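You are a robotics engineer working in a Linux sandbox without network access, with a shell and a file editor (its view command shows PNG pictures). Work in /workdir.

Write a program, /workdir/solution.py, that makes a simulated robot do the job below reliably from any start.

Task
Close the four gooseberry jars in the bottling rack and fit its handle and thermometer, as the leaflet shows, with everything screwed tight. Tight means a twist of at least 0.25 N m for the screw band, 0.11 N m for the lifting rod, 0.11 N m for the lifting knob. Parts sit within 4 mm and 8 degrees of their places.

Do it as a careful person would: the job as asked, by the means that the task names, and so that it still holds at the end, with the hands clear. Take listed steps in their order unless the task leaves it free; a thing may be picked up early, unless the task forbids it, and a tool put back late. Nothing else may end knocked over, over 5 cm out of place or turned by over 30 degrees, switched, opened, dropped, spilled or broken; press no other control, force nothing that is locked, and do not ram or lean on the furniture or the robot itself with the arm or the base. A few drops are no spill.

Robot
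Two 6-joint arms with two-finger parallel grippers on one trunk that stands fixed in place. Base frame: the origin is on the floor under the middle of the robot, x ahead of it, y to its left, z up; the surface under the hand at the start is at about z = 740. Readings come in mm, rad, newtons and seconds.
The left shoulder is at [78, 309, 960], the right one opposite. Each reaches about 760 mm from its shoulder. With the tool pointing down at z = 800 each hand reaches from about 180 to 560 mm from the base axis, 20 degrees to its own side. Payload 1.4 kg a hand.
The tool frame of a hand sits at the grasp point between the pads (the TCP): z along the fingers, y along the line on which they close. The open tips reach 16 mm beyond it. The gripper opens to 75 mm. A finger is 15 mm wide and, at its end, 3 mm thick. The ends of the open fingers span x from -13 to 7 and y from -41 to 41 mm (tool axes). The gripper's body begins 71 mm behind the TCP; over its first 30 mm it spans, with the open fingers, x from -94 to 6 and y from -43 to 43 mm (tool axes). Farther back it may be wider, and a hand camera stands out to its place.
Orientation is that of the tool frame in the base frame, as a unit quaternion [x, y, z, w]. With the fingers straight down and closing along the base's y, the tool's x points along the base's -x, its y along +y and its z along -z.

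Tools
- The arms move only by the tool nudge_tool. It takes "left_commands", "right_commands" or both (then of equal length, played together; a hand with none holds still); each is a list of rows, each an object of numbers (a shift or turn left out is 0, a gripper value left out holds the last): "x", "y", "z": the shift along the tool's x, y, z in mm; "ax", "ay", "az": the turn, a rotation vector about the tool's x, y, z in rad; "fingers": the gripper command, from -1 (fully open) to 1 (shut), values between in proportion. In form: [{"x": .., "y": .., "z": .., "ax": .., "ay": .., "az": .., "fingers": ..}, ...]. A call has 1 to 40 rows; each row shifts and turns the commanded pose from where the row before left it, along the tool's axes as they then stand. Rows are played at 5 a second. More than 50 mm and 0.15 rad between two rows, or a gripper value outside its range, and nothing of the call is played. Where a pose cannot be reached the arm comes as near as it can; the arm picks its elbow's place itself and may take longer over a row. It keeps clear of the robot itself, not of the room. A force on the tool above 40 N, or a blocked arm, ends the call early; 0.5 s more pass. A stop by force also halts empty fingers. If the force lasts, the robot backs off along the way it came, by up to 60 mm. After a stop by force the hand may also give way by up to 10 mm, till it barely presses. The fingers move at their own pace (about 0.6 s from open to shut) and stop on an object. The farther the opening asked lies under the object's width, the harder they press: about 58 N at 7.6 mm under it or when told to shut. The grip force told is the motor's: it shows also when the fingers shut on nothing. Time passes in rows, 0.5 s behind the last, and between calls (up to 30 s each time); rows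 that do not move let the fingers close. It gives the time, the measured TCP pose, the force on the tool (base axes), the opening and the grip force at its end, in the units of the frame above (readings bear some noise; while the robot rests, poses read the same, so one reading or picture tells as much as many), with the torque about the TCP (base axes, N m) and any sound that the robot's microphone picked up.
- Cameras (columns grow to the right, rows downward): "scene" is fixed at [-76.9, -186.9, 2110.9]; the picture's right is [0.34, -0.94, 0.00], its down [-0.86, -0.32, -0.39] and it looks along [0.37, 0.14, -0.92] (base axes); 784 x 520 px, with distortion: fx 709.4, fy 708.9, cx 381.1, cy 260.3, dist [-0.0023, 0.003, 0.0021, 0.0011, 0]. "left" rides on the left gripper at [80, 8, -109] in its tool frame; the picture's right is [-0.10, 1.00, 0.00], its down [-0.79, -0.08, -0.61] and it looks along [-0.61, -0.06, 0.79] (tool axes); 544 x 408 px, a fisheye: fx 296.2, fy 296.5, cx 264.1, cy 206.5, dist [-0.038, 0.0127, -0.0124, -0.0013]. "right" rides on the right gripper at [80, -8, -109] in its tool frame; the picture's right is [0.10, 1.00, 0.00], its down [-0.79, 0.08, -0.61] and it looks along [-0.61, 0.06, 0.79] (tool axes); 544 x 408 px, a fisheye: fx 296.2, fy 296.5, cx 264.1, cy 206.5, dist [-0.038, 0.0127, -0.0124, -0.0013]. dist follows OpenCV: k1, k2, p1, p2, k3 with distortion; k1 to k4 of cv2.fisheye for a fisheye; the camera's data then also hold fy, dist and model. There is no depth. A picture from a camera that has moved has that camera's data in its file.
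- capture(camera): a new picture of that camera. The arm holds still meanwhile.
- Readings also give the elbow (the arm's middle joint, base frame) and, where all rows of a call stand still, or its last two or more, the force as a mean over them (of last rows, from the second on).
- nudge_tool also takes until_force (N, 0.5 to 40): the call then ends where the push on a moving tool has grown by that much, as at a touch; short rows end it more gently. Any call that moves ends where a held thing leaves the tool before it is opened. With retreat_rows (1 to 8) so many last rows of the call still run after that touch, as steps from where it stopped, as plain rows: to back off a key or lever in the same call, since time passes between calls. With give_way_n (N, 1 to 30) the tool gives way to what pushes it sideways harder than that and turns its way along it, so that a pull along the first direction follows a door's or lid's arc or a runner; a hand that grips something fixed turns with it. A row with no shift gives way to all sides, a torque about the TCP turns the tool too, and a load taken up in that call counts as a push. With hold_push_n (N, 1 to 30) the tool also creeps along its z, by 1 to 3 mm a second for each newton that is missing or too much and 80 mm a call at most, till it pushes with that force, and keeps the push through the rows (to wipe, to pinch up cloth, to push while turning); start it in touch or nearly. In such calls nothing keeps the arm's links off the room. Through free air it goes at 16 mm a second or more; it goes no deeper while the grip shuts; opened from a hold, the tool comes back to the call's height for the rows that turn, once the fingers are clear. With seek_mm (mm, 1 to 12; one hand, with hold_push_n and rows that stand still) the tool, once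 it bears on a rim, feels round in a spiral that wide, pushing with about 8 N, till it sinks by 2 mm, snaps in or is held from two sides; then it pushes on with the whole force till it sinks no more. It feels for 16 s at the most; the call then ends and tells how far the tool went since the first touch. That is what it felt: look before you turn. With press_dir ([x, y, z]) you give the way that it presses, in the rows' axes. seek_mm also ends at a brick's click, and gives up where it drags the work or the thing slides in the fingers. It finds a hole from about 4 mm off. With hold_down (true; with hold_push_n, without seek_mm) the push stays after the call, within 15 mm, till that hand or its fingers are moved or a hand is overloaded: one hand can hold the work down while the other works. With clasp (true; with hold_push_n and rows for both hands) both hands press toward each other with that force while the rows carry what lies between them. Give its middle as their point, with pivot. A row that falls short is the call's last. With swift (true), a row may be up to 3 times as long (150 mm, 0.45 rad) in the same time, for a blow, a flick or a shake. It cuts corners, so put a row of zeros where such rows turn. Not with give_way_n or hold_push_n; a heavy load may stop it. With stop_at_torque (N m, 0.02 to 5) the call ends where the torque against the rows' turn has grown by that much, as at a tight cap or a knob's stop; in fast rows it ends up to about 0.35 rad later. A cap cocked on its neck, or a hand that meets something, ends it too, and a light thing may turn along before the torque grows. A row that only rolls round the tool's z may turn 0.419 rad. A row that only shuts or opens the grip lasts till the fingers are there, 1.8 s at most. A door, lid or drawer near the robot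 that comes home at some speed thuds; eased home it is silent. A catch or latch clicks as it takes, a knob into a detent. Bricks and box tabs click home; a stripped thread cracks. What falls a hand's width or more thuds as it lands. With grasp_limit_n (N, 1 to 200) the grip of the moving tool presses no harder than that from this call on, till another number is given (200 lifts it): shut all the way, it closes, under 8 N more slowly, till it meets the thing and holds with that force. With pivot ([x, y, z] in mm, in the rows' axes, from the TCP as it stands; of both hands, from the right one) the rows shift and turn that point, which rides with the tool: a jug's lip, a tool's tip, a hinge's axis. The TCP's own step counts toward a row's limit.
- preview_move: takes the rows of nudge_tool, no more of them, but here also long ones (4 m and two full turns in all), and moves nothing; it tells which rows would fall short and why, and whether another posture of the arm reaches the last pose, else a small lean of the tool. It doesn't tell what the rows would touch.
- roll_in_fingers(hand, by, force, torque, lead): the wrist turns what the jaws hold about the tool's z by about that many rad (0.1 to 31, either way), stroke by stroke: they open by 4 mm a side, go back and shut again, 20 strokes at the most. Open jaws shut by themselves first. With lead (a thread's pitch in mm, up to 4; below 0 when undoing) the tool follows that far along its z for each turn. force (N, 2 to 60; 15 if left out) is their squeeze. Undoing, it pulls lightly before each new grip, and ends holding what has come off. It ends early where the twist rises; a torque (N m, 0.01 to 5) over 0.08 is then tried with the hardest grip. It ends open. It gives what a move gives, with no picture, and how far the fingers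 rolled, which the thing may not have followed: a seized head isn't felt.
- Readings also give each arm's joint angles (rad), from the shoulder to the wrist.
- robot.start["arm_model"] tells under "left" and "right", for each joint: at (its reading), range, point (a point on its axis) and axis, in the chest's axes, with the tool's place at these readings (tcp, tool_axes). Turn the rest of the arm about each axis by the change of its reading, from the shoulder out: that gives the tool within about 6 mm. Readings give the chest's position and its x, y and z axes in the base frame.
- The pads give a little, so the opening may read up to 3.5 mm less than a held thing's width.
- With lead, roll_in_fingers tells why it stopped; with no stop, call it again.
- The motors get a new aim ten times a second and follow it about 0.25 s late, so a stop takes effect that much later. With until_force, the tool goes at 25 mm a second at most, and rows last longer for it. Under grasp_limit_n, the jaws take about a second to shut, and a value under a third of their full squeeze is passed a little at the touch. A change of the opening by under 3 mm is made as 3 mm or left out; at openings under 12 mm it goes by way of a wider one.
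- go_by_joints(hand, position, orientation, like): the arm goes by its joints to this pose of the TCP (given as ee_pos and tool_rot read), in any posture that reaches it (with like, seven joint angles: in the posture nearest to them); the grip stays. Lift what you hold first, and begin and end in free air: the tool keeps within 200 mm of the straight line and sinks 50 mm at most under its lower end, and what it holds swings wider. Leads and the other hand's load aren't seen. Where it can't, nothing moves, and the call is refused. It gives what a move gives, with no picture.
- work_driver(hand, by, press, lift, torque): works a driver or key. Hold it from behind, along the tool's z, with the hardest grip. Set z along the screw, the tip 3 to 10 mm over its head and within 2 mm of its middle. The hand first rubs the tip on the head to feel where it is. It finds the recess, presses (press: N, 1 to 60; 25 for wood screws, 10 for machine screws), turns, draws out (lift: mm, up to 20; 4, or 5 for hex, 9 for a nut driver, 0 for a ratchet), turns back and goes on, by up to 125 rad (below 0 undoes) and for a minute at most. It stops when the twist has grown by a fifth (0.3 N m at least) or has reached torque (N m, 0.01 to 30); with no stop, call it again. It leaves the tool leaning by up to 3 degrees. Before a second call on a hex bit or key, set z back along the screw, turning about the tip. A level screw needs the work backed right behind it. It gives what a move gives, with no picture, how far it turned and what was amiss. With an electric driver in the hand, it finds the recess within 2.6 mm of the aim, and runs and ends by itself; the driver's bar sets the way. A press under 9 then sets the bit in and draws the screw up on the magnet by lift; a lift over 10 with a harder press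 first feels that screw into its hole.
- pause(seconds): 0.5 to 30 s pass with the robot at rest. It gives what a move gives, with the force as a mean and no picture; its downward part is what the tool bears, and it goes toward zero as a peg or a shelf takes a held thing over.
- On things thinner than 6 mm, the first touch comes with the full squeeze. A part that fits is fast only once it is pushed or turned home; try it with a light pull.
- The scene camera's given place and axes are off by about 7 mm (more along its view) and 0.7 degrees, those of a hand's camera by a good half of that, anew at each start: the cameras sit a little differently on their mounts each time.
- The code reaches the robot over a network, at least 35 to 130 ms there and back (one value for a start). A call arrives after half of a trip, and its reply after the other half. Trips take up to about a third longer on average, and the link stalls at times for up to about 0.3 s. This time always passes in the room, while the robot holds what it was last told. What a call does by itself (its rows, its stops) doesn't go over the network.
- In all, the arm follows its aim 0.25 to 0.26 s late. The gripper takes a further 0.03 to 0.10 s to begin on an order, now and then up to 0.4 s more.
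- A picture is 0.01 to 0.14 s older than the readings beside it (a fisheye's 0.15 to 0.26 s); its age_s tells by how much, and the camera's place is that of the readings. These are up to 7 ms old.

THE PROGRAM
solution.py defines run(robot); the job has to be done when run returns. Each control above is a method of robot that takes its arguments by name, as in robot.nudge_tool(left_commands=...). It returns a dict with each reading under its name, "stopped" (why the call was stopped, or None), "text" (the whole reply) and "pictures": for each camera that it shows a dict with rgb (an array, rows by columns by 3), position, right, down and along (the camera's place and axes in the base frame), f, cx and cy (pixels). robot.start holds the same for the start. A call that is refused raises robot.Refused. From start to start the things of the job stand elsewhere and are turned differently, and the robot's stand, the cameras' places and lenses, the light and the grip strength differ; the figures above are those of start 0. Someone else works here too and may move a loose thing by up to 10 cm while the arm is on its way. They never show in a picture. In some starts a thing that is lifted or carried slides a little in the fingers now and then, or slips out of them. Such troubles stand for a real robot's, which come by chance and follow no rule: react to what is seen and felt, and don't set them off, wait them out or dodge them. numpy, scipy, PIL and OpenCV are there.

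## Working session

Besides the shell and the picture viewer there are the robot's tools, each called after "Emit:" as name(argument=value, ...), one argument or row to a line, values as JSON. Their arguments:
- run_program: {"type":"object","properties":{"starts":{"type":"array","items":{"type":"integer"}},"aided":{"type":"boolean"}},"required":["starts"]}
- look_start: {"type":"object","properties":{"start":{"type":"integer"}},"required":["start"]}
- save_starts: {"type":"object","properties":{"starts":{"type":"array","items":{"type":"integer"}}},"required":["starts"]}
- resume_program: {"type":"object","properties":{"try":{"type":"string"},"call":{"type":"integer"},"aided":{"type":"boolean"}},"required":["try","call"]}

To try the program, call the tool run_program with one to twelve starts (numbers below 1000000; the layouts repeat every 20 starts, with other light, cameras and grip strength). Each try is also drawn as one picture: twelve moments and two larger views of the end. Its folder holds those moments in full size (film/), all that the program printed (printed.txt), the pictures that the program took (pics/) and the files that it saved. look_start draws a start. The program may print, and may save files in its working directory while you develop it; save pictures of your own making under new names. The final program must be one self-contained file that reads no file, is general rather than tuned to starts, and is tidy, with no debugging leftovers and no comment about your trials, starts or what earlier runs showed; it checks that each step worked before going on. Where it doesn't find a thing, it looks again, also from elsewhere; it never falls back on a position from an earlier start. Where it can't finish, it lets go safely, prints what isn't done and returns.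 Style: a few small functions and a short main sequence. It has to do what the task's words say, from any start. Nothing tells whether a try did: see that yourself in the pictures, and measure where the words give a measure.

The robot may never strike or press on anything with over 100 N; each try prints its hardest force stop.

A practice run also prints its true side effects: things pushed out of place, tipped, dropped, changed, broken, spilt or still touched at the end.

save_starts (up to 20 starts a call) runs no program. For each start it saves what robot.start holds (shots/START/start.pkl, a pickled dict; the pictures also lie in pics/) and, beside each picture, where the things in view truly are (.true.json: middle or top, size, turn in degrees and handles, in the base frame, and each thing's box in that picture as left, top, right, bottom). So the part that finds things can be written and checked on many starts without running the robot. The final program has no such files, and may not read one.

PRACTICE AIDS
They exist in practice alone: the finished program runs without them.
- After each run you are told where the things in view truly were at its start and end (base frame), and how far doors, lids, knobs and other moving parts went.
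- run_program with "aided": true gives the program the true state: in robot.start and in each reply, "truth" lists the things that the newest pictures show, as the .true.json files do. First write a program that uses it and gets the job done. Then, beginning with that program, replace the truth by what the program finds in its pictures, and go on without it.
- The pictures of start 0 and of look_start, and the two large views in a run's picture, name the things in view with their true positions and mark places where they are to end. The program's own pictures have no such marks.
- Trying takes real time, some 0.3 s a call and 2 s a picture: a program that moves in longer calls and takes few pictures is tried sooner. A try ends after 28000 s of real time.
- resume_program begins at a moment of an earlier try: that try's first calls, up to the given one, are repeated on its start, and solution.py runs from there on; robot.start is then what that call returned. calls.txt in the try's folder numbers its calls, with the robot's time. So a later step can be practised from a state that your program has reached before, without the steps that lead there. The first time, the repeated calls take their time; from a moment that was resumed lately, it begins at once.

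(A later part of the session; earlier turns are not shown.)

Emit:
run_program(
  starts=[120,121,122,123,124,125,126,127,128,129],
)

```text
start 120: the program ran to its end; ended at 2067 s after 1133 calls; force stops 0; side effects: none; picture: runs/071_start120/film.png
truly, at the start (base frame, mm): bottling rack middle [437.0, -76.0, 765.0], turned -94.0 degrees; gooseberry jar middle [324.0, -470.0, 776.0], turned 68.0 degrees; rubber ring middle [285.0, 85.0, 764.0], turned -90.0 degrees; glass lid middle [255.0, 27.0, 752.0], turned 80.0 degrees; gooseberry jar middle [611.0, -277.0, 776.0], turned 149.0 degrees; rubber ring middle [360.0, 85.0, 764.0], turned -90.0 degrees; glass lid middle [360.0, 160.0, 761.0], turned -90.0 degrees; gooseberry jar middle [527.0, -476.0, 776.0], turned 65.0 degrees; rubber ring middle [435.0, 85.0, 764.0], turned -90.0 degrees; glass lid middle [435.0, 160.0, 761.0], turned -90.0 degrees; gooseberry jar middle [249.0, -190.0, 776.0], turned -98.0 degrees; rubber ring middle [510.0, 85.0, 764.0], turned -90.0 degrees; glass lid middle [380.0, 293.0, 752.0], turned -110.0 degrees; bottling thermometer middle [510.0, 235.0, 821.0], turned -90.0 degrees; screw band middle [257.0, -346.0, 760.0], turned -45.0 degrees; screw band middle [360.0, -383.0, 760.0], turned -90.0 degrees
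truly, at the end (base frame, mm): bottling rack middle [437.0, -77.0, 765.0], turned -94.0 degrees; gooseberry jar middle [480.0, -127.0, 784.0], turned 146.0 degrees; rubber ring middle [480.0, -126.0, 820.0], turned -154.0 degrees; glass lid middle [480.0, -126.0, 824.0], turned 30.0 degrees; gooseberry jar middle [394.0, -27.0, 784.0], turned -154.0 degrees; rubber ring middle [487.0, -33.0, 820.0], turned -63.0 degrees; glass lid middle [388.0, -121.0, 824.0], turned -151.0 degrees; gooseberry jar middle [487.0, -33.0, 784.0], turned 148.0 degrees; rubber ring middle [388.0, -121.0, 820.0], turned -126.0 degrees; glass lid middle [488.0, -32.0, 824.0], turned -112.0 degrees; gooseberry jar middle [388.0, -121.0, 784.0], turned -154.0 degrees; rubber ring middle [394.0, -26.0, 820.0], turned -161.0 degrees; glass lid middle [394.0, -27.0, 824.0], turned -179.0 degrees; bottling thermometer middle [514.0, -81.0, 819.0], turned -114.0 degrees; screw band middle [394.0, -27.0, 817.0], turned -148.0 degrees; screw band middle [487.0, -33.0, 817.0], turned 131.0 degrees
All done.

start 121: the program ran to its end; ended at 2161 s after 1200 calls; force stops 0; side effects: none; picture: runs/071_start121/film.png
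truly, at the start (base frame, mm): bottling rack middle [434.0, -58.0, 765.0], turned -98.0 degrees; gooseberry jar middle [262.0, -171.0, 782.0], turned -166.0 degrees; rubber ring middle [285.0, 135.0, 764.0], turned -90.0 degrees; glass lid middle [318.0, 343.0, 752.0], turned 130.0 degrees; gooseberry jar middle [353.0, -240.0, 786.0], turned -104.0 degrees; rubber ring middle [360.0, 135.0, 764.0], turned -90.0 degrees; glass lid middle [360.0, 210.0, 761.0], turned -90.0 degrees; gooseberry jar middle [433.0, -239.0, 786.0], turned -70.0 degrees; rubber ring middle [435.0, 135.0, 764.0], turned -90.0 degrees; glass lid middle [435.0, 210.0, 761.0], turned -90.0 degrees; gooseberry jar middle [599.0, -204.0, 776.0], turned -85.0 degrees; rubber ring middle [510.0, 135.0, 764.0], turned -90.0 degrees; glass lid middle [568.0, 129.0, 752.0], turned 2.0 degrees; bottling thermometer middle [510.0, 285.0, 821.0], turned -90.0 degrees; screw band middle [244.0, -272.0, 760.0], turned -175.0 degrees; screw band middle [353.0, -336.0, 760.0], turned -90.0 degrees
truly, at the end (base frame, mm): bottling rack middle [434.0, -58.0, 765.0], turned -98.0 degrees; gooseberry jar middle [382.0, -99.0, 784.0], turned 141.0 degrees; rubber ring middle [474.0, -111.0, 820.0], turned -135.0 degrees; glass lid middle [395.0, -5.0, 824.0], turned 24.0 degrees; gooseberry jar middle [488.0, -18.0, 784.0], turned -35.0 degrees; rubber ring middle [487.0, -18.0, 820.0], turned -101.0 degrees; glass lid middle [382.0, -98.0, 824.0], turned -148.0 degrees; gooseberry jar middle [474.0, -111.0, 784.0], turned -40.0 degrees; rubber ring middle [382.0, -98.0, 820.0], turned -144.0 degrees; glass lid middle [489.0, -18.0, 824.0], turned -117.0 degrees; gooseberry jar middle [395.0, -6.0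, 784.0], turned -38.0 degrees; rubber ring middle [394.0, -7.0, 820.0], turned -114.0 degrees; glass lid middle [475.0, -111.0, 824.0], turned -31.0 degrees; bottling thermometer middle [510.0, -67.0, 819.0], turned -128.0 degrees; screw band middle [395.0, -6.0, 817.0], turned 72.0 degrees; screw band middle [488.0, -18.0, 817.0], turned 123.0 degrees
Trying again: the jar is not where it was.
Trying again: the ring does not go over the lip.
All done.

start 122: the program ran to its end; ended at 1798 s after 963 calls; force stops 0; side effects: none; picture: runs/071_start122/film.png
truly, at the start (base frame, mm): bottling rack middle [492.0, -180.0, 765.0], turned -99.0 degrees; gooseberry jar middle [388.0, -350.0, 786.0], turned -111.0 degrees; rubber ring middle [385.0, -15.0, 764.0], turned -90.0 degrees; glass lid middle [512.0, 145.0, 761.0], turned 94.0 degrees; gooseberry jar middle [370.0, -576.0, 776.0], turned -171.0 degrees; rubber ring middle [460.0, -15.0, 764.0], turned -90.0 degrees; glass lid middle [460.0, 60.0, 761.0], turned -90.0 degrees; gooseberry jar middle [594.0, -266.0, 766.0], turned -89.0 degrees; rubber ring middle [535.0, -15.0, 764.0], turned -90.0 degrees; glass lid middle [535.0, 60.0, 761.0], turned -90.0 degrees; gooseberry jar middle [569.0, -549.0, 776.0], turned 118.0 degrees; rubber ring middle [610.0, -15.0, 764.0], turned -90.0 degrees; glass lid middle [532.0, 222.0, 751.0], turned 162.0 degrees; bottling thermometer middle [610.0, 135.0, 821.0], turned -90.0 degrees; screw band middle [385.0, -480.0, 760.0], turned -87.0 degrees; screw band middle [465.0, -476.0, 760.0], turned -87.0 degrees
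truly, at the end (base frame, mm): bottling rack middle [479.0, -189.0, 765.0], turned -105.0 degrees; gooseberry jar middle [421.0, -221.0, 784.0], turned -45.0 degrees; rubber ring middle [506.0, -247.0, 750.0], turned -100.0 degrees; glass lid middle [513.0, 144.0, 761.0], turned 95.0 degrees; gooseberry jar middle [536.0, -155.0, 784.0], turned -105.0 degrees; rubber ring middle [513.0, -247.0, 753.0], turned -161.0 degrees; glass lid middle [461.0, 59.0, 761.0], turned -90.0 degrees; gooseberry jar middle [582.0, -308.0, 771.0], turned 150.0 degrees; rubber ring middle [514.0, -250.0, 757.0], turned -117.0 degrees; glass lid middle [536.0, 59.0, 761.0], turned -90.0 degrees; gooseberry jar middle [445.0, -131.0, 784.0], turned -165.0 degrees; rubber ring middle [612.0, -15.0, 764.0], turned -90.0 degrees; glass lid middle [532.0, 222.0, 751.0], turned 162.0 degrees; bottling thermometer middle [611.0, 135.0, 821.0], turned -90.0 degrees; screw band middle [385.0, -480.0, 760.0], turned -87.0 degrees; screw band middle [465.0, -476.0, 760.0], turned -87.0 degrees
Trying again: the right hand was stopped on its way.
Trying again: the jar is not where it was.
Trying again: the fingers did not get the jar.
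Trying again: the fingers did not get the jar.
Trying again: the fingers did not get the jar.
Trying again: the fingers did not get the jar.
Trying again: the fingers did not get the jar.
Trying again: the jar is not where it was.
Trying again: the jar is not where it was.
Trying again: the fingers did not get the jar.
Trying again: the ring does not seem to sit right.
Trying again: the ring is not where it was.
Trying again: the right hand has met something on its way down.
Trying again: the fingers did not get the ring.
Trying again: the fingers did not get the ring.
Trying again: the right hand has met something on its way down.
Trying again: the right hand has met something on its way down.
Trying again: the fingers did not get the ring.
Trying again: the right hand has met something on its way down.
Trying again: the ring is not where it was.
Trying again: the ring is not where it was.
Trying again: the ring is no longer under the hand.
Trying again: the ring does not seem to sit right.
Trying again: the ring is not where it was.
Trying again: the ring is not where it was.
Trying again: the ring is not where it was.
Trying again: the ring has slipped.
Not finished: a ring could not be fitted. Still to be fitted: 4 x ring, 4 x lid, 4 x band, 1 x thermometer, 1 x rod, 1 x knob

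start 123: the program ran to its end; ended at 2004 s after 1160 calls; force stops 0; side effects: none; picture: runs/071_start123/film.png
truly, at the start (base frame, mm): bottling rack middle [470.0, -125.0, 765.0], turned -92.0 degrees; gooseberry jar middle [302.0, -300.0, 786.0], turned 66.0 degrees; rubber ring middle [335.0, 35.0, 764.0], turned -90.0 degrees; glass lid middle [598.0, 103.0, 761.0], turned 141.0 degrees; gooseberry jar middle [310.0, -195.0, 776.0], turned -134.0 degrees; rubber ring middle [410.0, 35.0, 764.0], turned -90.0 degrees; glass lid middle [410.0, 110.0, 761.0], turned -90.0 degrees; gooseberry jar middle [299.0, -416.0, 786.0], turned -8.0 degrees; rubber ring middle [485.0, 35.0, 764.0], turned -90.0 degrees; glass lid middle [485.0, 110.0, 761.0], turned -90.0 degrees; gooseberry jar middle [316.0, -523.0, 776.0], turned -48.0 degrees; rubber ring middle [560.0, 35.0, 764.0], turned -90.0 degrees; glass lid middle [548.0, 244.0, 754.0], turned -95.0 degrees; bottling thermometer middle [560.0, 185.0, 821.0], turned -90.0 degrees; screw band middle [389.0, -355.0, 760.0], turned -147.0 degrees; screw band middle [410.0, -433.0, 760.0], turned -90.0 degrees
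truly, at the end (base frame, mm): bottling rack middle [469.0, -125.0, 765.0], turned -93.0 degrees; gooseberry jar middle [514.0, -173.0, 784.0], turned 147.0 degrees; rubber ring middle [513.0, -173.0, 820.0], turned -95.0 degrees; glass lid middle [424.0, -76.0, 824.0], turned 116.0 degrees; gooseberry jar middle [420.0, -171.0, 784.0], turned -154.0 degrees; rubber ring middle [519.0, -79.0, 820.0], turned -109.0 degrees; glass lid middle [519.0, -79.0, 824.0], turned -147.0 degrees; gooseberry jar middle [424.0, -76.0, 784.0], turned 25.0 degrees; rubber ring middle [420.0, -171.0, 820.0], turned -107.0 degrees; glass lid middle [513.0, -172.0, 824.0], turned -124.0 degrees; gooseberry jar middle [518.0, -79.0, 784.0], turned 26.0 degrees; rubber ring middle [424.0, -76.0, 820.0], turned -59.0 degrees; glass lid middle [420.0, -172.0, 824.0], turned -169.0 degrees; bottling thermometer middle [546.0, -128.0, 819.0], turned -108.0 degrees; screw band middle [518.0, -79.0, 817.0], turned 61.0 degrees; screw band middle [514.0, -173.0, 817.0], turned 106.0 degrees
All done.

start 124: the program ran to its end; ended at 2106 s after 1145 calls; force stops 0; side effects: none; picture: runs/071_start124/film.png
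truly, at the start (base frame, mm): bottling rack middle [410.0, 50.0, 765.0], turned -90.0 degrees; gooseberry jar middle [439.0, -321.0, 776.0], turned -50.0 degrees; rubber ring middle [285.0, 235.0, 764.0], turned -90.0 degrees; glass lid middle [255.0, 94.0, 751.0], turned 39.0 degrees; gooseberry jar middle [616.0, -123.0, 776.0], turned -180.0 degrees; rubber ring middle [360.0, 235.0, 764.0], turned -90.0 degrees; glass lid middle [360.0, 310.0, 761.0], turned -90.0 degrees; gooseberry jar middle [316.0, -339.0, 776.0], turned -113.0 degrees; rubber ring middle [435.0, 235.0, 764.0], turned -90.0 degrees; glass lid middle [435.0, 310.0, 761.0], turned -90.0 degrees; gooseberry jar middle [552.0, 40.0, 776.0], turned -106.0 degrees; rubber ring middle [510.0, 235.0, 764.0], turned -90.0 degrees; glass lid middle [546.0, 456.0, 751.0], turned 119.0 degrees; bottling thermometer middle [510.0, 385.0, 821.0], turned -90.0 degrees; screw band middle [263.0, -27.0, 750.0], turned -57.0 degrees; screw band middle [355.0, -251.0, 760.0], turned -83.0 degrees
truly, at the end (base frame, mm): bottling rack middle [410.0, 50.0, 765.0], turned -90.0 degrees; gooseberry jar middle [457.0, 3.0, 784.0], turned 30.0 degrees; glass lid middle [363.0, 2.0, 824.0], turned 23.0 degrees; gooseberry jar middle [363.0, 96.0, 784.0], turned -152.0 degrees; rubber ring middle [363.0, 3.0, 820.0], turned -142.0 degrees; glass lid middle [363.0, 98.0, 824.0], turned -111.0 degrees; gooseberry jar middle [363.0, 3.0, 784.0], turned -32.0 degrees; rubber ring middle [457.0, 97.0, 820.0], turned -10.0 degrees; glass lid middle [457.0, 96.0, 824.0], turned -109.0 degrees; gooseberry jar middle [457.0, 96.0, 784.0], turned -151.0 degrees; rubber ring middle [456.0, 3.0, 820.0], turned -112.0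 degrees; glass lid middle [456.0, 4.0, 824.0], turned 59.0 degrees; bottling thermometer middle [487.0, 50.0, 819.0], turned -127.0 degrees; screw band middle [363.0, 96.0, 817.0], turned 83.0 degrees; screw band middle [363.0, 3.0, 817.0], turned 123.0 degrees; screw band middle [457.0, 3.0, 817.0], turned 116.0 degrees
Trying again: the fingers did not get the ring.
Trying again: the lid is not where it was.
All done.

start 125: the program ran to its end; ended at 2184 s after 1195 calls; force stops 0; side effects: none; picture: runs/071_start125/film.png
truly, at the start (base frame, mm): bottling rack middle [461.0, -135.0, 765.0], turned -88.0 degrees; gooseberry jar middle [330.0, -337.0, 786.0], turned -82.0 degrees; rubber ring middle [335.0, 35.0, 764.0], turned -90.0 degrees; glass lid middle [512.0, 253.0, 751.0], turned 22.0 degrees; gooseberry jar middle [305.0, -124.0, 776.0], turned -68.0 degrees; rubber ring middle [410.0, 35.0, 764.0], turned -90.0 degrees; glass lid middle [410.0, 110.0, 761.0], turned -90.0 degrees; gooseberry jar middle [514.0, -294.0, 786.0], turned 71.0 degrees; rubber ring middle [485.0, 35.0, 764.0], turned -90.0 degrees; glass lid middle [485.0, 110.0, 761.0], turned -90.0 degrees; gooseberry jar middle [648.0, -309.0, 776.0], turned -10.0 degrees; rubber ring middle [560.0, 35.0, 764.0], turned -90.0 degrees; glass lid middle [603.0, -35.0, 751.0], turned -167.0 degrees; bottling thermometer middle [560.0, 185.0, 821.0], turned -90.0 degrees; screw band middle [329.0, -514.0, 750.0], turned 116.0 degrees; screw band middle [410.0, -433.0, 760.0], turned -90.0 degrees
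truly, at the end (base frame, mm): bottling rack middle [461.0, -135.0, 765.0], turned -88.0 degrees; gooseberry jar middle [506.0, -86.0, 784.0], turned -30.0 degrees; rubber ring middle [508.0, -182.0, 820.0], turned -94.0 degrees; glass lid middle [415.0, -185.0, 824.0], turned -23.0 degrees; gooseberry jar middle [415.0, -185.0, 784.0], turned -150.0 degrees; rubber ring middle [506.0, -87.0, 820.0], turned -153.0 degrees; glass lid middle [505.0, -87.0, 824.0], turned -79.0 degrees; gooseberry jar middle [509.0, -181.0, 784.0], turned 152.0 degrees; rubber ring middle [415.0, -184.0, 820.0], turned -108.0 degrees; glass lid middle [508.0, -182.0, 824.0], turned -124.0 degrees; gooseberry jar middle [412.0, -89.0, 784.0], turned -30.0 degrees; rubber ring middle [411.0, -90.0, 820.0], turned -125.0 degrees; glass lid middle [412.0, -90.0, 824.0], turned 178.0 degrees; bottling thermometer middle [537.0, -133.0, 819.0], turned -112.0 degrees; screw band middle [509.0, -181.0, 817.0], turned -15.0 degrees; screw band middle [415.0, -185.0, 817.0], turned 114.0 degrees
Trying again: the right hand was stopped on its way.
Trying again: the jar is not where it was.
Trying again: the ring has slipped.
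Trying again: the fingers did not get the lid.
All done.

start 126: the program ran to its end; ended at 2317 s after 1209 calls; force stops 0; side effects: none; picture: runs/071_start126/film.png
truly, at the start (base frame, mm): bottling rack middle [476.0, 139.0, 765.0], turned -97.0 degrees; gooseberry jar middle [304.0, 224.0, 776.0], turned -103.0 degrees; rubber ring middle [335.0, 335.0, 764.0], turned -90.0 degrees; glass lid middle [350.0, 477.0, 761.0], turned 23.0 degrees; gooseberry jar middle [380.0, -225.0, 776.0], turned -105.0 degrees; rubber ring middle [410.0, 335.0, 764.0], turned -90.0 degrees; glass lid middle [410.0, 410.0, 761.0], turned -90.0 degrees; gooseberry jar middle [514.0, -20.0, 786.0], turned -34.0 degrees; rubber ring middle [485.0, 335.0, 764.0], turned -90.0 degrees; glass lid middle [485.0, 410.0, 761.0], turned -90.0 degrees; gooseberry jar middle [580.0, -223.0, 776.0], turned -125.0 degrees; rubber ring middle [560.0, 335.0, 764.0], turned -90.0 degrees; glass lid middle [489.0, 525.0, 761.0], turned 140.0 degrees; bottling thermometer middle [560.0, 485.0, 821.0], turned -90.0 degrees; screw band middle [330.0, -133.0, 760.0], turned -90.0 degrees; screw band middle [410.0, -133.0, 760.0], turned -90.0 degrees
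truly, at the end (base frame, mm): bottling rack middle [476.0, 139.0, 765.0], turned -97.0 degrees; gooseberry jar middle [518.0, 87.0, 784.0], turned -159.0 degrees; rubber ring middle [518.0, 88.0, 820.0], turned -113.0 degrees; glass lid middle [435.0, 190.0, 824.0], turned -75.0 degrees; gooseberry jar middle [435.0, 191.0, 784.0], turned -38.0 degrees; glass lid middle [425.0, 97.0, 824.0], turned -68.0 degrees; gooseberry jar middle [529.0, 181.0, 784.0], turned -38.0 degrees; glass lid middle [518.0, 88.0, 824.0], turned -156.0 degrees; gooseberry jar middle [424.0, 97.0, 784.0], turned -97.0 degrees; rubber ring middle [435.0, 191.0, 820.0], turned -144.0 degrees; glass lid middle [529.0, 181.0, 824.0], turned 60.0 degrees; bottling thermometer middle [552.0, 130.0, 819.0], turned -135.0 degrees; screw band middle [529.0, 181.0, 817.0], turned 117.0 degrees; screw band middle [518.0, 87.0, 817.0], turned 108.0 degrees; screw band middle [424.0, 97.0, 817.0], turned 102.0 degrees; screw band middle [435.0, 191.0, 817.0], turned 117.0 degrees
Trying again: the jar is no longer under the hand.
Trying again: the jar is not where it was.
Trying again: the left hand has met something on its way down.
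Trying again: the fingers did not get the ring.
All done.

start 127: the program ran to its end; ended at 2063 s after 1147 calls; force stops 0; side effects: br jar1 on the floor; picture: runs/071_start127/film.png
truly, at the start (base frame, mm): bottling rack middle [509.0, 61.0, 765.0], turned -86.0 degrees; gooseberry jar middle [380.0, -137.0, 786.0], turned -82.0 degrees; rubber ring middle [385.0, 235.0, 764.0], turned -90.0 degrees; glass lid middle [652.0, 317.0, 761.0], turned -133.0 degrees; gooseberry jar middle [510.0, -36.0, 773.0], turned -1.0 degrees; rubber ring middle [460.0, 235.0, 764.0], turned -90.0 degrees; glass lid middle [460.0, 310.0, 761.0], turned -90.0 degrees; gooseberry jar middle [716.0, -142.0, 776.0], turned 46.0 degrees; rubber ring middle [535.0, 235.0, 764.0], turned -90.0 degrees; glass lid middle [535.0, 310.0, 761.0], turned -90.0 degrees; gooseberry jar middle [620.0, -137.0, 786.0], turned -90.0 degrees; rubber ring middle [610.0, 235.0, 764.0], turned -90.0 degrees; glass lid middle [671.0, 459.0, 751.0], turned 66.0 degrees; bottling thermometer middle [610.0, 385.0, 821.0], turned -90.0 degrees; screw band middle [359.0, -11.0, 750.0], turned 42.0 degrees; screw band middle [460.0, -233.0, 760.0], turned -90.0 degrees
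truly, at the end (base frame, mm): bottling rack middle [509.0, 61.0, 765.0], turned -86.0 degrees; gooseberry jar middle [559.0, 18.0, 784.0], turned 37.0 degrees; rubber ring middle [385.0, 235.0, 764.0], turned -90.0 degrees; glass lid middle [652.0, 317.0, 761.0], turned -133.0 degrees; gooseberry jar middle [159.0, 999.0, 26.0], turned -46.0 degrees; rubber ring middle [460.0, 235.0, 764.0], turned -90.0 degrees; glass lid middle [460.0, 310.0, 761.0], turned -90.0 degrees; gooseberry jar middle [465.0, 12.0, 784.0], turned 94.0 degrees; rubber ring middle [535.0, 235.0, 764.0], turned -90.0 degrees; glass lid middle [535.0, 310.0, 761.0], turned -90.0 degrees; gooseberry jar middle [552.0, 113.0, 784.0], turned -85.0 degrees; rubber ring middle [610.0, 235.0, 764.0], turned -90.0 degrees; glass lid middle [671.0, 459.0, 751.0], turned 66.0 degrees; bottling thermometer middle [610.0, 385.0, 821.0], turned -90.0 degrees; screw band middle [359.0, -11.0, 750.0], turned 42.0 degrees; screw band middle [460.0, -233.0, 760.0], turned -90.0 degrees
Trying again: the left hand was stopped on its way.
Trying again: the jar is not where it was.
Trying again: the jar does not go in.
Trying again: no jar is to be seen.
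Trying again: no jar is to be seen.
Trying again: no jar is to be seen.
Trying again: no jar is to be seen.
Trying again: no jar is to be seen.
Trying again: no jar is to be seen.
Trying again: no jar is to be seen.
Trying again: no jar is to be seen.
Trying again: no jar is to be seen.
Trying again: no jar is to be seen.
Trying again: no jar is to be seen.
Trying again: no jar is to be seen.
Trying again: no jar is to be seen.
Trying again: no jar is to be seen.
Trying again: no jar is to be seen.
Trying again: no jar is to be seen.
Trying again: no jar is to be seen.
Trying again: no jar is to be seen.
Trying again: no jar is to be seen.
Trying again: no jar is to be seen.
Not finished: a jar could not be fitted. Still to be fitted: 1 x jar, 4 x ring, 4 x lid, 4 x band, 1 x thermometer, 1 x rod, 1 x knob

start 128: the program ran to its end; ended at 2082 s after 1150 calls; force stops 0; side effects: none; picture: runs/071_start128/film.png
truly, at the start (base frame, mm): bottling rack middle [432.0, -98.0, 765.0], turned -89.0 degrees; gooseberry jar middle [384.0, -282.0, 786.0], turned -96.0 degrees; rubber ring middle [285.0, 85.0, 764.0], turned -90.0 degrees; glass lid middle [453.0, 244.0, 761.0], turned 148.0 degrees; gooseberry jar middle [468.0, -476.0, 776.0], turned 79.0 degrees; rubber ring middle [360.0, 85.0, 764.0], turned -90.0 degrees; glass lid middle [360.0, 160.0, 761.0], turned -90.0 degrees; gooseberry jar middle [274.0, -167.0, 776.0], turned 7.0 degrees; rubber ring middle [435.0, 85.0, 764.0], turned -90.0 degrees; glass lid middle [435.0, 160.0, 761.0], turned -90.0 degrees; gooseberry jar middle [586.0, -275.0, 781.0], turned -118.0 degrees; rubber ring middle [510.0, 85.0, 764.0], turned -90.0 degrees; glass lid middle [441.0, 316.0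, 751.0], turned 85.0 degrees; bottling thermometer middle [510.0, 235.0, 821.0], turned -90.0 degrees; screw band middle [294.0, -461.0, 750.0], turned 43.0 degrees; screw band middle [360.0, -381.0, 760.0], turned -90.0 degrees
truly, at the end (base frame, mm): bottling rack middle [432.0, -98.0, 765.0], turned -89.0 degrees; gooseberry jar middle [480.0, -146.0, 784.0], turned -30.0 degrees; rubber ring middle [481.0, -145.0, 820.0], turned -110.0 degrees; glass lid middle [386.0, -52.0, 824.0], turned -49.0 degrees; gooseberry jar middle [478.0, -50.0, 784.0], turned 149.0 degrees; rubber ring middle [478.0, -51.0, 820.0], turned -98.0 degrees; glass lid middle [481.0, -146.0, 824.0], turned -161.0 degrees; gooseberry jar middle [386.0, -147.0, 784.0], turned -31.0 degrees; rubber ring middle [386.0, -146.0, 820.0], turned -171.0 degrees; glass lid middle [387.0, -146.0, 824.0], turned -144.0 degrees; gooseberry jar middle [385.0, -53.0, 784.0], turned -30.0 degrees; rubber ring middle [386.0, -52.0, 820.0], turned -73.0 degrees; glass lid middle [479.0, -50.0, 824.0], turned 51.0 degrees; bottling thermometer middle [509.0, -97.0, 819.0], turned -126.0 degrees; screw band middle [386.0, -147.0, 817.0], turned -90.0 degrees; screw band middle [385.0, -53.0, 817.0], turned 130.0 degrees
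All done.

start 129: the program ran to its end; ended at 2076 s after 1168 calls; force stops 0; side effects: none; picture: runs/071_start129/film.png
truly, at the start (base frame, mm): bottling rack middle [440.0, 59.0, 765.0], turned -103.0 degrees; gooseberry jar middle [494.0, -106.0, 786.0], turned 134.0 degrees; rubber ring middle [335.0, 235.0, 764.0], turned -90.0 degrees; glass lid middle [313.0, 443.0, 755.0], turned -100.0 degrees; gooseberry jar middle [605.0, -59.0, 776.0], turned -102.0 degrees; rubber ring middle [410.0, 235.0, 764.0], turned -90.0 degrees; glass lid middle [410.0, 310.0, 761.0], turned -90.0 degrees; gooseberry jar middle [624.0, -149.0, 782.0], turned -136.0 degrees; rubber ring middle [485.0, 235.0, 764.0], turned -90.0 degrees; glass lid middle [485.0, 310.0, 761.0], turned -90.0 degrees; gooseberry jar middle [499.0, -314.0, 780.0], turned 121.0 degrees; rubber ring middle [560.0, 235.0, 764.0], turned -90.0 degrees; glass lid middle [544.0, 481.0, 751.0], turned 104.0 degrees; bottling thermometer middle [560.0, 385.0, 821.0], turned -90.0 degrees; screw band middle [315.0, -247.0, 760.0], turned 148.0 degrees; screw band middle [410.0, -233.0, 760.0], turned -90.0 degrees
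truly, at the end (base frame, mm): bottling rack middle [440.0, 59.0, 765.0], turned -103.0 degrees; gooseberry jar middle [496.0, 95.0, 784.0], turned 137.0 degrees; rubber ring middle [475.0, 3.0, 820.0], turned -104.0 degrees; glass lid middle [405.0, 115.0, 824.0], turned 162.0 degrees; gooseberry jar middle [383.0, 23.0, 784.0], turned -104.0 degrees; rubber ring middle [495.0, 95.0, 820.0], turned -91.0 degrees; glass lid middle [384.0, 23.0, 824.0], turned -105.0 degrees; gooseberry jar middle [404.0, 115.0, 784.0], turned -105.0 degrees; rubber ring middle [384.0, 23.0, 820.0], turned -139.0 degrees; glass lid middle [495.0, 96.0, 824.0], turned -110.0 degrees; gooseberry jar middle [475.0, 3.0, 784.0], turned -164.0 degrees; rubber ring middle [405.0, 115.0, 820.0], turned 162.0 degrees; glass lid middle [476.0, 3.0, 824.0], turned 50.0 degrees; bottling thermometer middle [515.0, 42.0, 819.0], turned -125.0 degrees; screw band middle [404.0, 115.0, 817.0], turned -28.0 degrees; screw band middle [383.0, 23.0, 817.0], turned 117.0 degrees
Trying again: the fingers did not get the ring.
Trying again: the band does not seem to sit right.
All done.
```

```bash
cd /workdir; ls runs/071_start122 runs/071_start122/pics | head -30; head -c 1500 runs/071_start122/calls.txt; cat dev/strip.py
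```

```text
runs/071_start122:
calls.txt
film
film.png
pics
printed.txt
solution.py

runs/071_start122/pics:
000_left.json
000_left.png
000_right.json
000_right.png
000_scene.json
000_scene.png
003_left.json
003_left.png
006_left.json
006_left.png
008_left.json
008_left.png
010_left.json
010_left.png
013_left.json
013_left.png
015_left.json
015_left.png
017_left.json
017_left.png
020_left.json
1 2.0 s nudge_tool
2 4.0 s nudge_tool
3 4.1 s capture
4 6.1 s nudge_tool
5 6.2 s capture
6 8.2 s nudge_tool
7 8.3 s capture
8 10.3 s nudge_tool
9 10.4 s capture
10 12.2 s nudge_tool
11 12.3 s capture
12 14.3 s nudge_tool
13 14.4 s capture
14 16.4 s nudge_tool
15 16.5 s capture
16 18.5 s nudge_tool
17 18.6 s capture
18 25.0 s nudge_tool
19 25.1 s capture
20 31.7 s nudge_tool
21 31.8 s capture
22 35.6 s nudge_tool
23 35.6 s capture
24 43.7 s nudge_tool
25 43.8 s capture
26 51.6 s nudge_tool
27 51.7 s capture
28 58.9 s nudge_tool
29 59.0 s capture
30 61.3 s nudge_tool
31 61.4 s capture
32 67.5 s nudge_tool
33 67.5 s capture
34 72.3 s nudge_tool
35 74.1 s nudge_tool
36 74.2 s capture
37 76.2 s nudge_tool
38 76.3 s capture
39 78.4 s nudge_tool
40 78.5 s capture
41 80.5 s nudge_tool
42 80.6 s capture
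43 82.4 s nudge_tool
44 82.5 s capture
45 84.5 s nudge_tool
46 84.6 s capture
47 86.6 s nudge_tool
48 86.8 s capture
49 88.8 s nudge_tool
50 88.9 s capture
51 94.3 s nudge_tool
52 94.4 s capture
53 99.8 s nudge_tool
54 99.9 s capture
55 108.4 s nudge_tool
56 108.5 s capture
57 115.8 s nudge_tool
58 115.9 s capture
59 119.1 s nudge_tool
60 119.2 s capture
61 127.3 s nudge_tool
62 127.4 s capture
63 130.9 s nudge_tool
64 131.1 s capture
65 138.7 s nudge_tool
66 138.8 s capture
67 171.6 s nudge_tool
68 171.7 s capture
69 175.5 s nudge_tool
70 175.6 s capture
71 181.8 s nudge_tool
72 181.9 s capture
73 183.2 s nudge_tool
74 184.4 s nudge_tool
75 185.3 s nudge_tool
76 186.3 s nudge_tool
77 """strip.py run from to [cols] [size]: montage of a clean run's pictures with call numbers"""
import sys,glob,os,cv2,json,numpy as np
run,a,b=sys.argv[1],int(sys.argv[2]),int(sys.argv[3]);cols=int(sys.argv[4]) if len(sys.argv)>4 else 6;W=int(sys.argv[5]) if len(sys.argv)>5 else 272
T={int(l.split()[0]):l.split()[1] for l in open(f'/workdir/runs/{run}/calls.txt') if l[0].isdigit()}
fs=sorted(glob.glob(f'/workdir/runs/{run}/pics/*.png'),key=lambda f:int(os.path.basename(f).split('_')[0]));ims=[]
for f in fs:
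    n=int(os.path.basename(f).split('_')[0])
    if a<=n<=b:
        im=cv2.resize(cv2.imread(f),(W,W*3//4),interpolation=cv2.INTER_AREA);cv2.putText(im,f"{n}{os.path.basename(f).split('_')[1][0]} {T.get(n,'')}",(2,14),0,.5,(255,255,0),2);ims.append(im)
while len(ims)%cols: ims.append(np.zeros_like(ims[0]))
cv2.imwrite('/tmp/m.png',np.vstack([np.hstack(ims[i:i+cols]) for i in range(0,len(ims),cols)]));print(len(ims))
```

View /workdir/runs/071_start122/film.png

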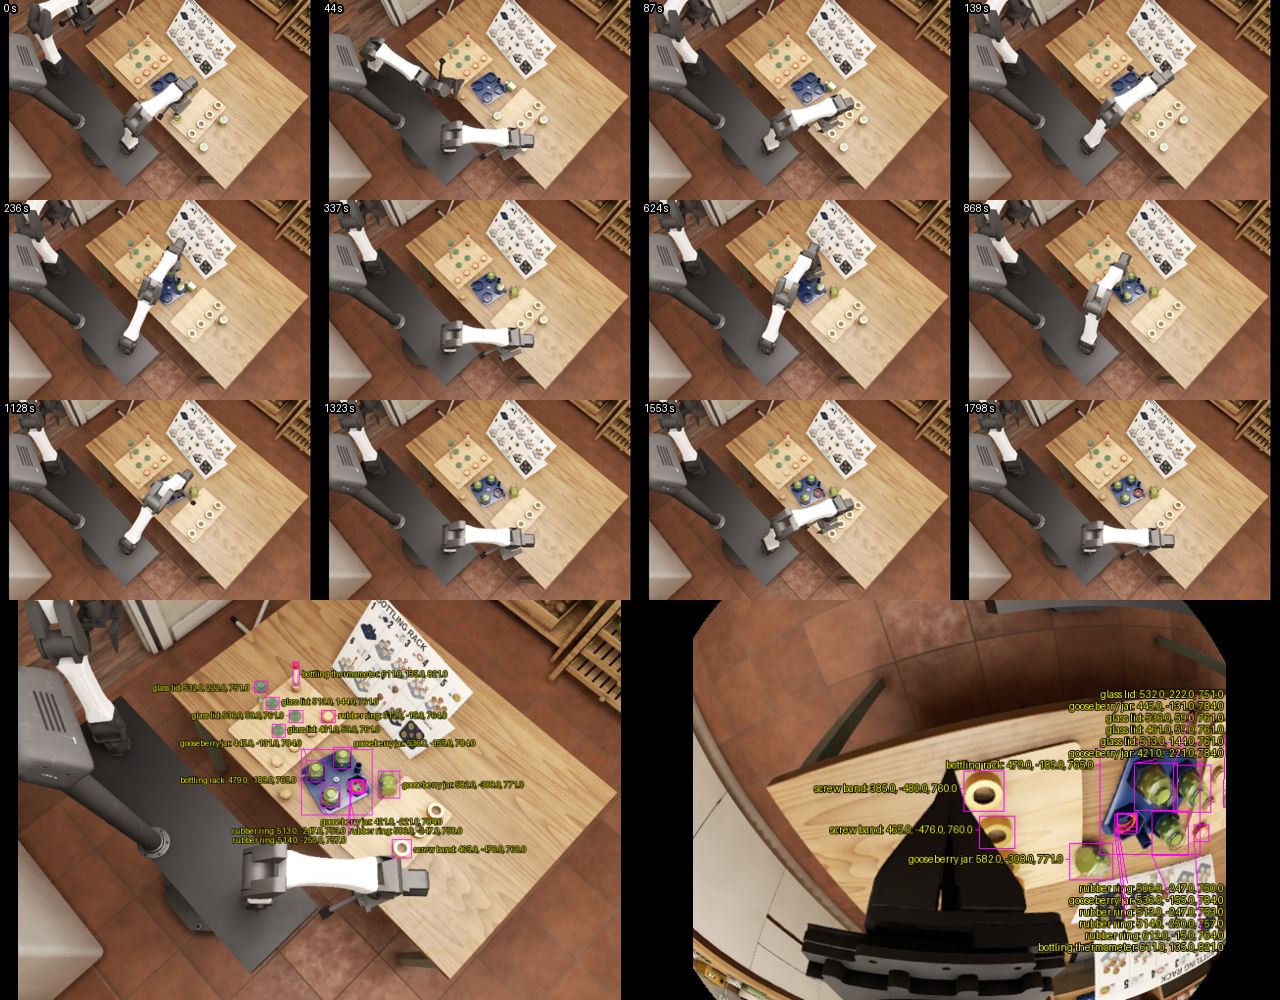

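View /workdir/runs/071_start127/film.png

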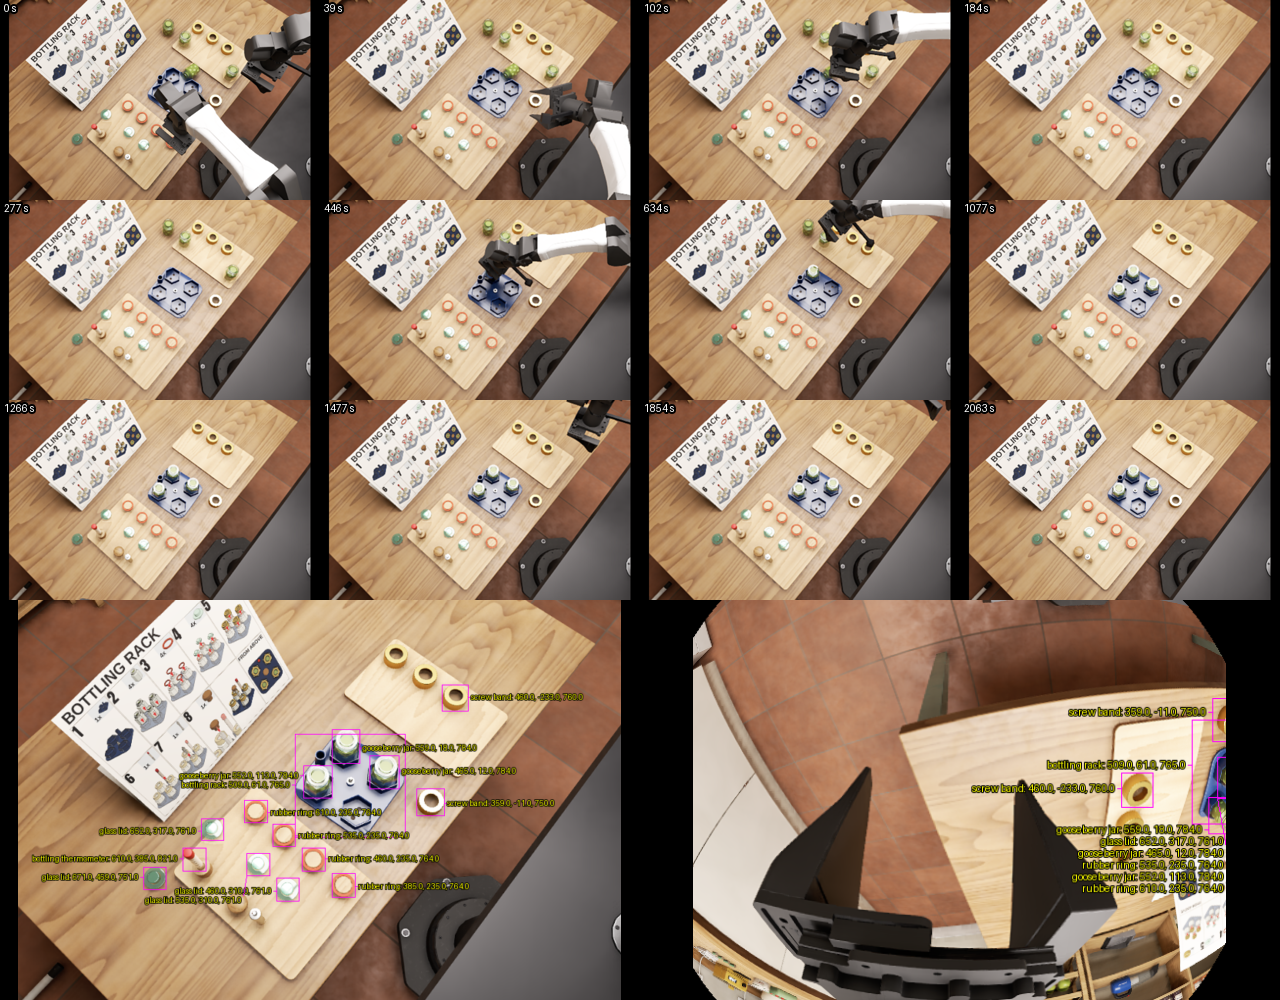

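```bash
cd /workdir && python dev/strip.py 071_start127 66 135 6 260 && cp /tmp/m.png /tmp/m127.png; python dev/strip.py 071_start122 66 330 9 200 && cp /tmp/m.png /tmp/m122.png; sed -n 66,125p runs/071_start127/calls.txt | awk '{printf "%s:%s:%s ", $1,$2,substr($4,1,3)}'; cat src/g_plan.py
```

```text
18
81
66:148.9:cap 67:183.5:nud 68:188.4:nud 69:188.5:cap 70:190.9:nud 71:191.0:cap 72:208.7:nud 73:208.8:cap 74:209.9:nud 75:210.8:nud 76:211.8:nud 77:212.8:nud 78:213.8:nud 79:214.8:nud 80:215.8:nud 81:217.5:nud 82:217.6:cap 83:218.7:nud 84:219.7:nud 85:226.3:nud 86:226.4:cap 87:227.4:nud 88:228.4:nud 89:229.8:nud 90:231.0:nud 91:232.2:nud 92:233.2:nud 93:234.6:nud 94:237.8:nud 95:237.9:cap 96:241.3:nud 97:241.4:cap 98:246.0:nud 99:246.1:cap 100:247.5:nud 101:248.7:nud 102:249.7:nud 103:250.7:nud 104:252.7:nud 105:252.8:cap 106:253.8:nud 107:254.8:nud 108:257.1:nud 109:259.2:pau 110:260.8:nud 111:260.9:cap 112:263.9:nud 113:264.0:cap 114:266.8:nud 115:266.9:cap 116:270.3:nud 117:270.4:cap 118:276.8:nud 119:276.9:cap 120:278.9:nud 121:279.0:cap 122:281.0:nud 123:281.1:cap 124:283.1:nud 125:283.2:cap 

# ---------------------------------------------------------------- grasps and free ways

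PAD = (1, 0, 11)
TIGHT = 30


class Hold:
    """A way to grip a part: the point of its axis at a height comes to lie at a point of the tool (pad).

    The fingers open to release when they let go; with a roll (degrees) one of them is lower than the other."""

    def __init__(self, height, width, force, opening, pitches=range(-20, 61, 5), pad=PAD, yaws=np.arange(0, 360, 7.5),
                 release=None, roll=0):
        self.height, self.width, self.force, self.opening, self.pad = height, width, force, opening, np.array(pad, float)
        self.yaws, self.release = np.array(yaws), release or opening
        axes = np.array([[pointing(yaw, pitch) for yaw in self.yaws] for pitch in pitches]) @ turn([np.radians(roll), 0, 0])
        self.grasps = frame(height * UP - axes @ self.pad, axes)


# A ring is pinched by its wall. Its puck fills its hole, so there one fingertip goes under the overhang and lifts it.
WALL = Hold(0.5, 5.4, 10, 22, pad=(1.5, -19.3, 15), release=11)
SCOOPS = [Hold(0, 5.2, 10, 22, (-10, -5, 0, 5, 10), (1, -side * 11.3, 24.5), release=16, roll=side * 35) for side in (-1, 1)]
NECK = Hold(-8, 43.3, 10, 64)
HOLDS = {  # the first one serves to fit the part
    JAR: [Hold(33, 51.7, 30, 72, yaws=range(0, 360, 60)), Hold(60, 43.2, 200, 57, [*range(-70, 61, 10), 65]),
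          Hold(24, 51.7, 200, 68, range(-130, 131, 10), yaws=range(0, 360, 60)),
          Hold(18, 59.5, 200, 72, range(-130, 131, 10), yaws=range(30, 360, 60))],
    RING: [WALL, *SCOOPS],
    LID: [Hold(18.5, 23.5, 20, 37)],
    BAND: [Hold(15, 51, 25, 70)],
    THERMOMETER: [Hold(131, 16.5, 30, 34), Hold(85, 12.6, 30, 30, range(-90, 91, 10))],
    ROD: [Hold(96, 19.5, 200, 38), Hold(60, 11.6, 30, 30, range(-90, 91, 10))],
    KNOB: [Hold(21, 36.7, 200, 56), Hold(7, 20.7, 30, 38, range(100, 261, 5))]}


def off_body(points):
    """How far points are from the trunk and from the shoulders' columns."""
    x, y, z = np.moveaxis(points, -1, 0)
    return np.minimum(np.maximum(x - 170, z - 844), np.hypot(np.hypot(x - 60, np.abs(y) - 300), np.maximum(z - 912, 0)) - 95)


def clearance(poses, shape, things):
    """How far a shape (points in the tool's frame) keeps from things, boards and robot in each pose, up to 40 mm."""
    points = hand_points(poses, shape)
    gaps = np.minimum(points[..., 2] - np.where(shape[:, 2] > -5, TABLE - 6, BOARD), np.minimum(off_body(points), 40))
    for thing in things:
        hull = carry(thing.pose, thing.kind.hull)
        near = ((points > hull.min(0) - 40) & (points < hull.max(0) + 40)).all(-1)
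        gaps[near] = np.minimum(gaps[near], thing.covers(points[near]) - 6 * thing.kind.slender)
    return (gaps - 3 * (shape[:, 2] < -30)).min(-1)


def strain(arm, poses, shape, things, rise=0, spare=12):
    """How awkward tool poses are: near the joints' ends, near things, or leaning; over TIGHT they may touch, at inf they will not do."""
    angles, room = arm.chain.readings_for(poses)
    room = np.minimum(room, arm.chain.readings_for(shifted(poses, rise * UP))[1] + 0.02) if rise else room
    room = np.minimum(room, np.minimum((poses[..., 0, 3] - 205) / 100, 1.3 - arm.outward * angles[..., 0]))
    clear = np.full(room.shape, -9.0)
    clear[room > 0.03] = clearance(poses[room > 0.03], shape, things)
    cost = (6 * np.maximum(0.4 - room, 0) + 3 * np.maximum(1 - clear / spare, 0) ** 2 + 2 * np.arccos(-poses[..., 2, 2].clip(-1, 1)) ** 2
            + 0.3 * angles[..., 5] ** 2 + 0.5 * (angles[..., 4] - np.pi / 2) ** 2)
    return np.where(clear > spare / 6 - 6, cost + TIGHT * (clear < spare / 6) * (1 + spare / 30 - clear / 5), np.inf)


def reachable(arm, pose, elbow=0):
    """The pose, drawn in toward the shoulder as far as it has to be, or till the elbow is bent that much."""
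    poses = shifted(pose, np.arange(0, 240, 3)[:, None] * unit((arm.chain.points[0] - pose[:3, 3]) * [1, 1, 0]))
    angles, room = arm.chain.readings_for(poses)
    return poses[np.argmax((room > 0.03) & (angles[:, 2] > elbow))]


def ascent(arm, posture, level):
    """Postures that lead from one up to a level, or as far as the arm gets."""
    start = arm.chain.true_tool(posture)
    poses = [reachable(arm, pose, min(posture[2] - 0.05, BENT)) for pose in line(start, over(start, level - start[2, 3]), 22)
             if pose[2, 3] > start[2, 3] + 5]
    angles, room = arm.chain.readings_for(np.array([start, *poses]))
    return np.vstack([posture, angles[1:][np.minimum.accumulate(room[1:] > 0)]])


def ways(arm, goal):
    """Lists of postures that lead to a goal: the direct one, then ever higher ones."""
    end = arm.postures([goal])[0]
    yield arm.swing_path(arm.angles, end)
    for level in np.arange(min(arm.pose[2, 3], goal[2, 3]) + 25, TABLE + 330, 25):
        rise, fall = ascent(arm, arm.angles, level), ascent(arm, end, level)[::-1]
        yield np.vstack([rise[1:], arm.swing_path(rise[-1], fall[0]), fall[1:]])


def travel(scene, arm, goal, width=None, **options):
    """Take the hand and what it holds to a pose, by the lowest way that keeps clear."""
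    shape = np.vstack([hand_shape(arm.width), arm.shape(width or OPEN)])
    things = [thing for thing in scene.things if thing is not arm.load]
    best = None
    for path in ways(arm, reachable(arm, goal)):
        steps = np.vstack([arm.angles, path])
        poses = arm.chain.true_tool(np.vstack([steps, (steps[1:] + steps[:-1]) / 2]))
        clear = clearance(poses, shape, things)
        needs = [clear[end] - 2 + 0.1 * np.linalg.norm(poses[:, :3, 3] - poses[end, :3, 3], axis=1) for end in (0, len(path))]
        lack = (np.minimum(np.minimum(*needs), 22) - clear).max()
        best = min(best or (np.inf,), (lack, path), key=lambda way: way[0])
        if lack < 0:
            break
    arm.sag = arm.sag.clip(-0.03, 0.03)
    if not arm.follow_angles(best[1], width=width, **options):
        raise Trouble(f"the {arm.side} hand was stopped on its way")


class Leg:
    """An arm's best way to take a part from one pose to another in a hold."""

    def __init__(self, arm, hold, end, takes, puts):
        self.arm, self.hold, self.end = arm, hold, end
        costs = takes.min(1) + puts.min(1)
        self.cost, self.grasp = costs.min(), hold.grasps[costs.argmin(), takes[costs.argmin()].argmin()]


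def cheapest(legs):
    return min(legs, key=lambda leg: leg.cost)


def strains(scene, arm, hold, pose, thing, rise):
    """The strain of each of a hold's grasps, with the part at a pose.

    Those that have failed there count more, and so do those on the low side of a ring that is askew."""
    poses = pose @ hold.grasps
    costs = strain(arm, poses, hand_shape(hold.opening), scene.around(Thing(thing.kind, pose), thing), rise)
    if hold is WALL and lean(pose) > 3:
        costs = costs + 3 * (1 - poses[..., 2, 1] / np.sin(np.radians(lean(pose))))
    for failed in arm.tried:
        costs = costs + 2 * np.exp(-((poses - failed)[..., :3, :] ** 2 * [2, 2, 2, 0.002]).sum((-1, -2)))
    return costs


def fitter(scene, thing, seat):
    """A function that gives the best leg from any pose of a part to its seat."""
    hold, rise = HOLDS[thing.kind][0], seat.fitting.depth + 6
    puts = {arm: strains(scene, arm, hold, seat.pose, thing, rise) for arm in scene.arms}
    return lambda pose: cheapest(Leg(arm, hold, seat.pose, strains(scene, arm, hold, pose, thing, 0.7 * rise), puts[arm]) for arm in puts)


def free_spots(scene, thing):
    """Some plain places with room for a part, well apart from each other, those nearest to it first."""
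    flats, plain = ([spot for spot in some if all(np.hypot(*(spot - other)[:2]) > 45 for other in scene.blocked)]
                    for some in (scene.flats, scene.spots))
    plain, spots = np.array(thing.kind.slender and flats or plain or scene.spots), []
    room = np.min([other.covers(plain + 10 * UP) for other in scene.things if other is not thing], 0)
    for spot in sorted(plain[room >= min(60, np.median(room))], key=lambda spot: np.linalg.norm(spot - thing.place)):
        if all(np.linalg.norm(spot - other) > 70 for other in spots):
            spots.append(spot)
    return spots


def rest_poses(kind, spots):
    """Pairs of poses for a part at some spots, were they on a board: as it is let go, and as it settles."""
    return [[resting(kind, axes, spot + axes @ UP * (kind.middle - kind.length / 2), BOARD) for axes in pair]
            for spot in spots for leans in kind.rests.items() for pair in zip(*(attitudes(lean, 8) for lean in leans))]


def relay_legs(scene, thing, holds, onward):
    """First legs to places on the table; those cost less from which the part can be taken on to its seat."""
    takes = {(arm, hold): strains(scene, arm, hold, thing.pose, thing, 15) for arm in scene.arms for hold in holds}
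    legs = []
    for end, settled in rest_poses(thing.kind, free_spots(scene, thing)[:10]):
        firsts = [Leg(arm, hold, end, costs, strains(scene, arm, hold, end, thing, 25)) for (arm, hold), costs in takes.items()
                  if costs.min() < np.inf]
        if firsts and cheapest(firsts).cost < np.inf:
            legs.append(cheapest(firsts))
            wobbly = thing.kind.slender and lean(end) < 45
            legs[-1].cost += min(onward(settled).cost, 2 * TIGHT) + np.linalg.norm(end[:3, 3] - thing.place) / 300 + 20 * wobbly
    return legs
```

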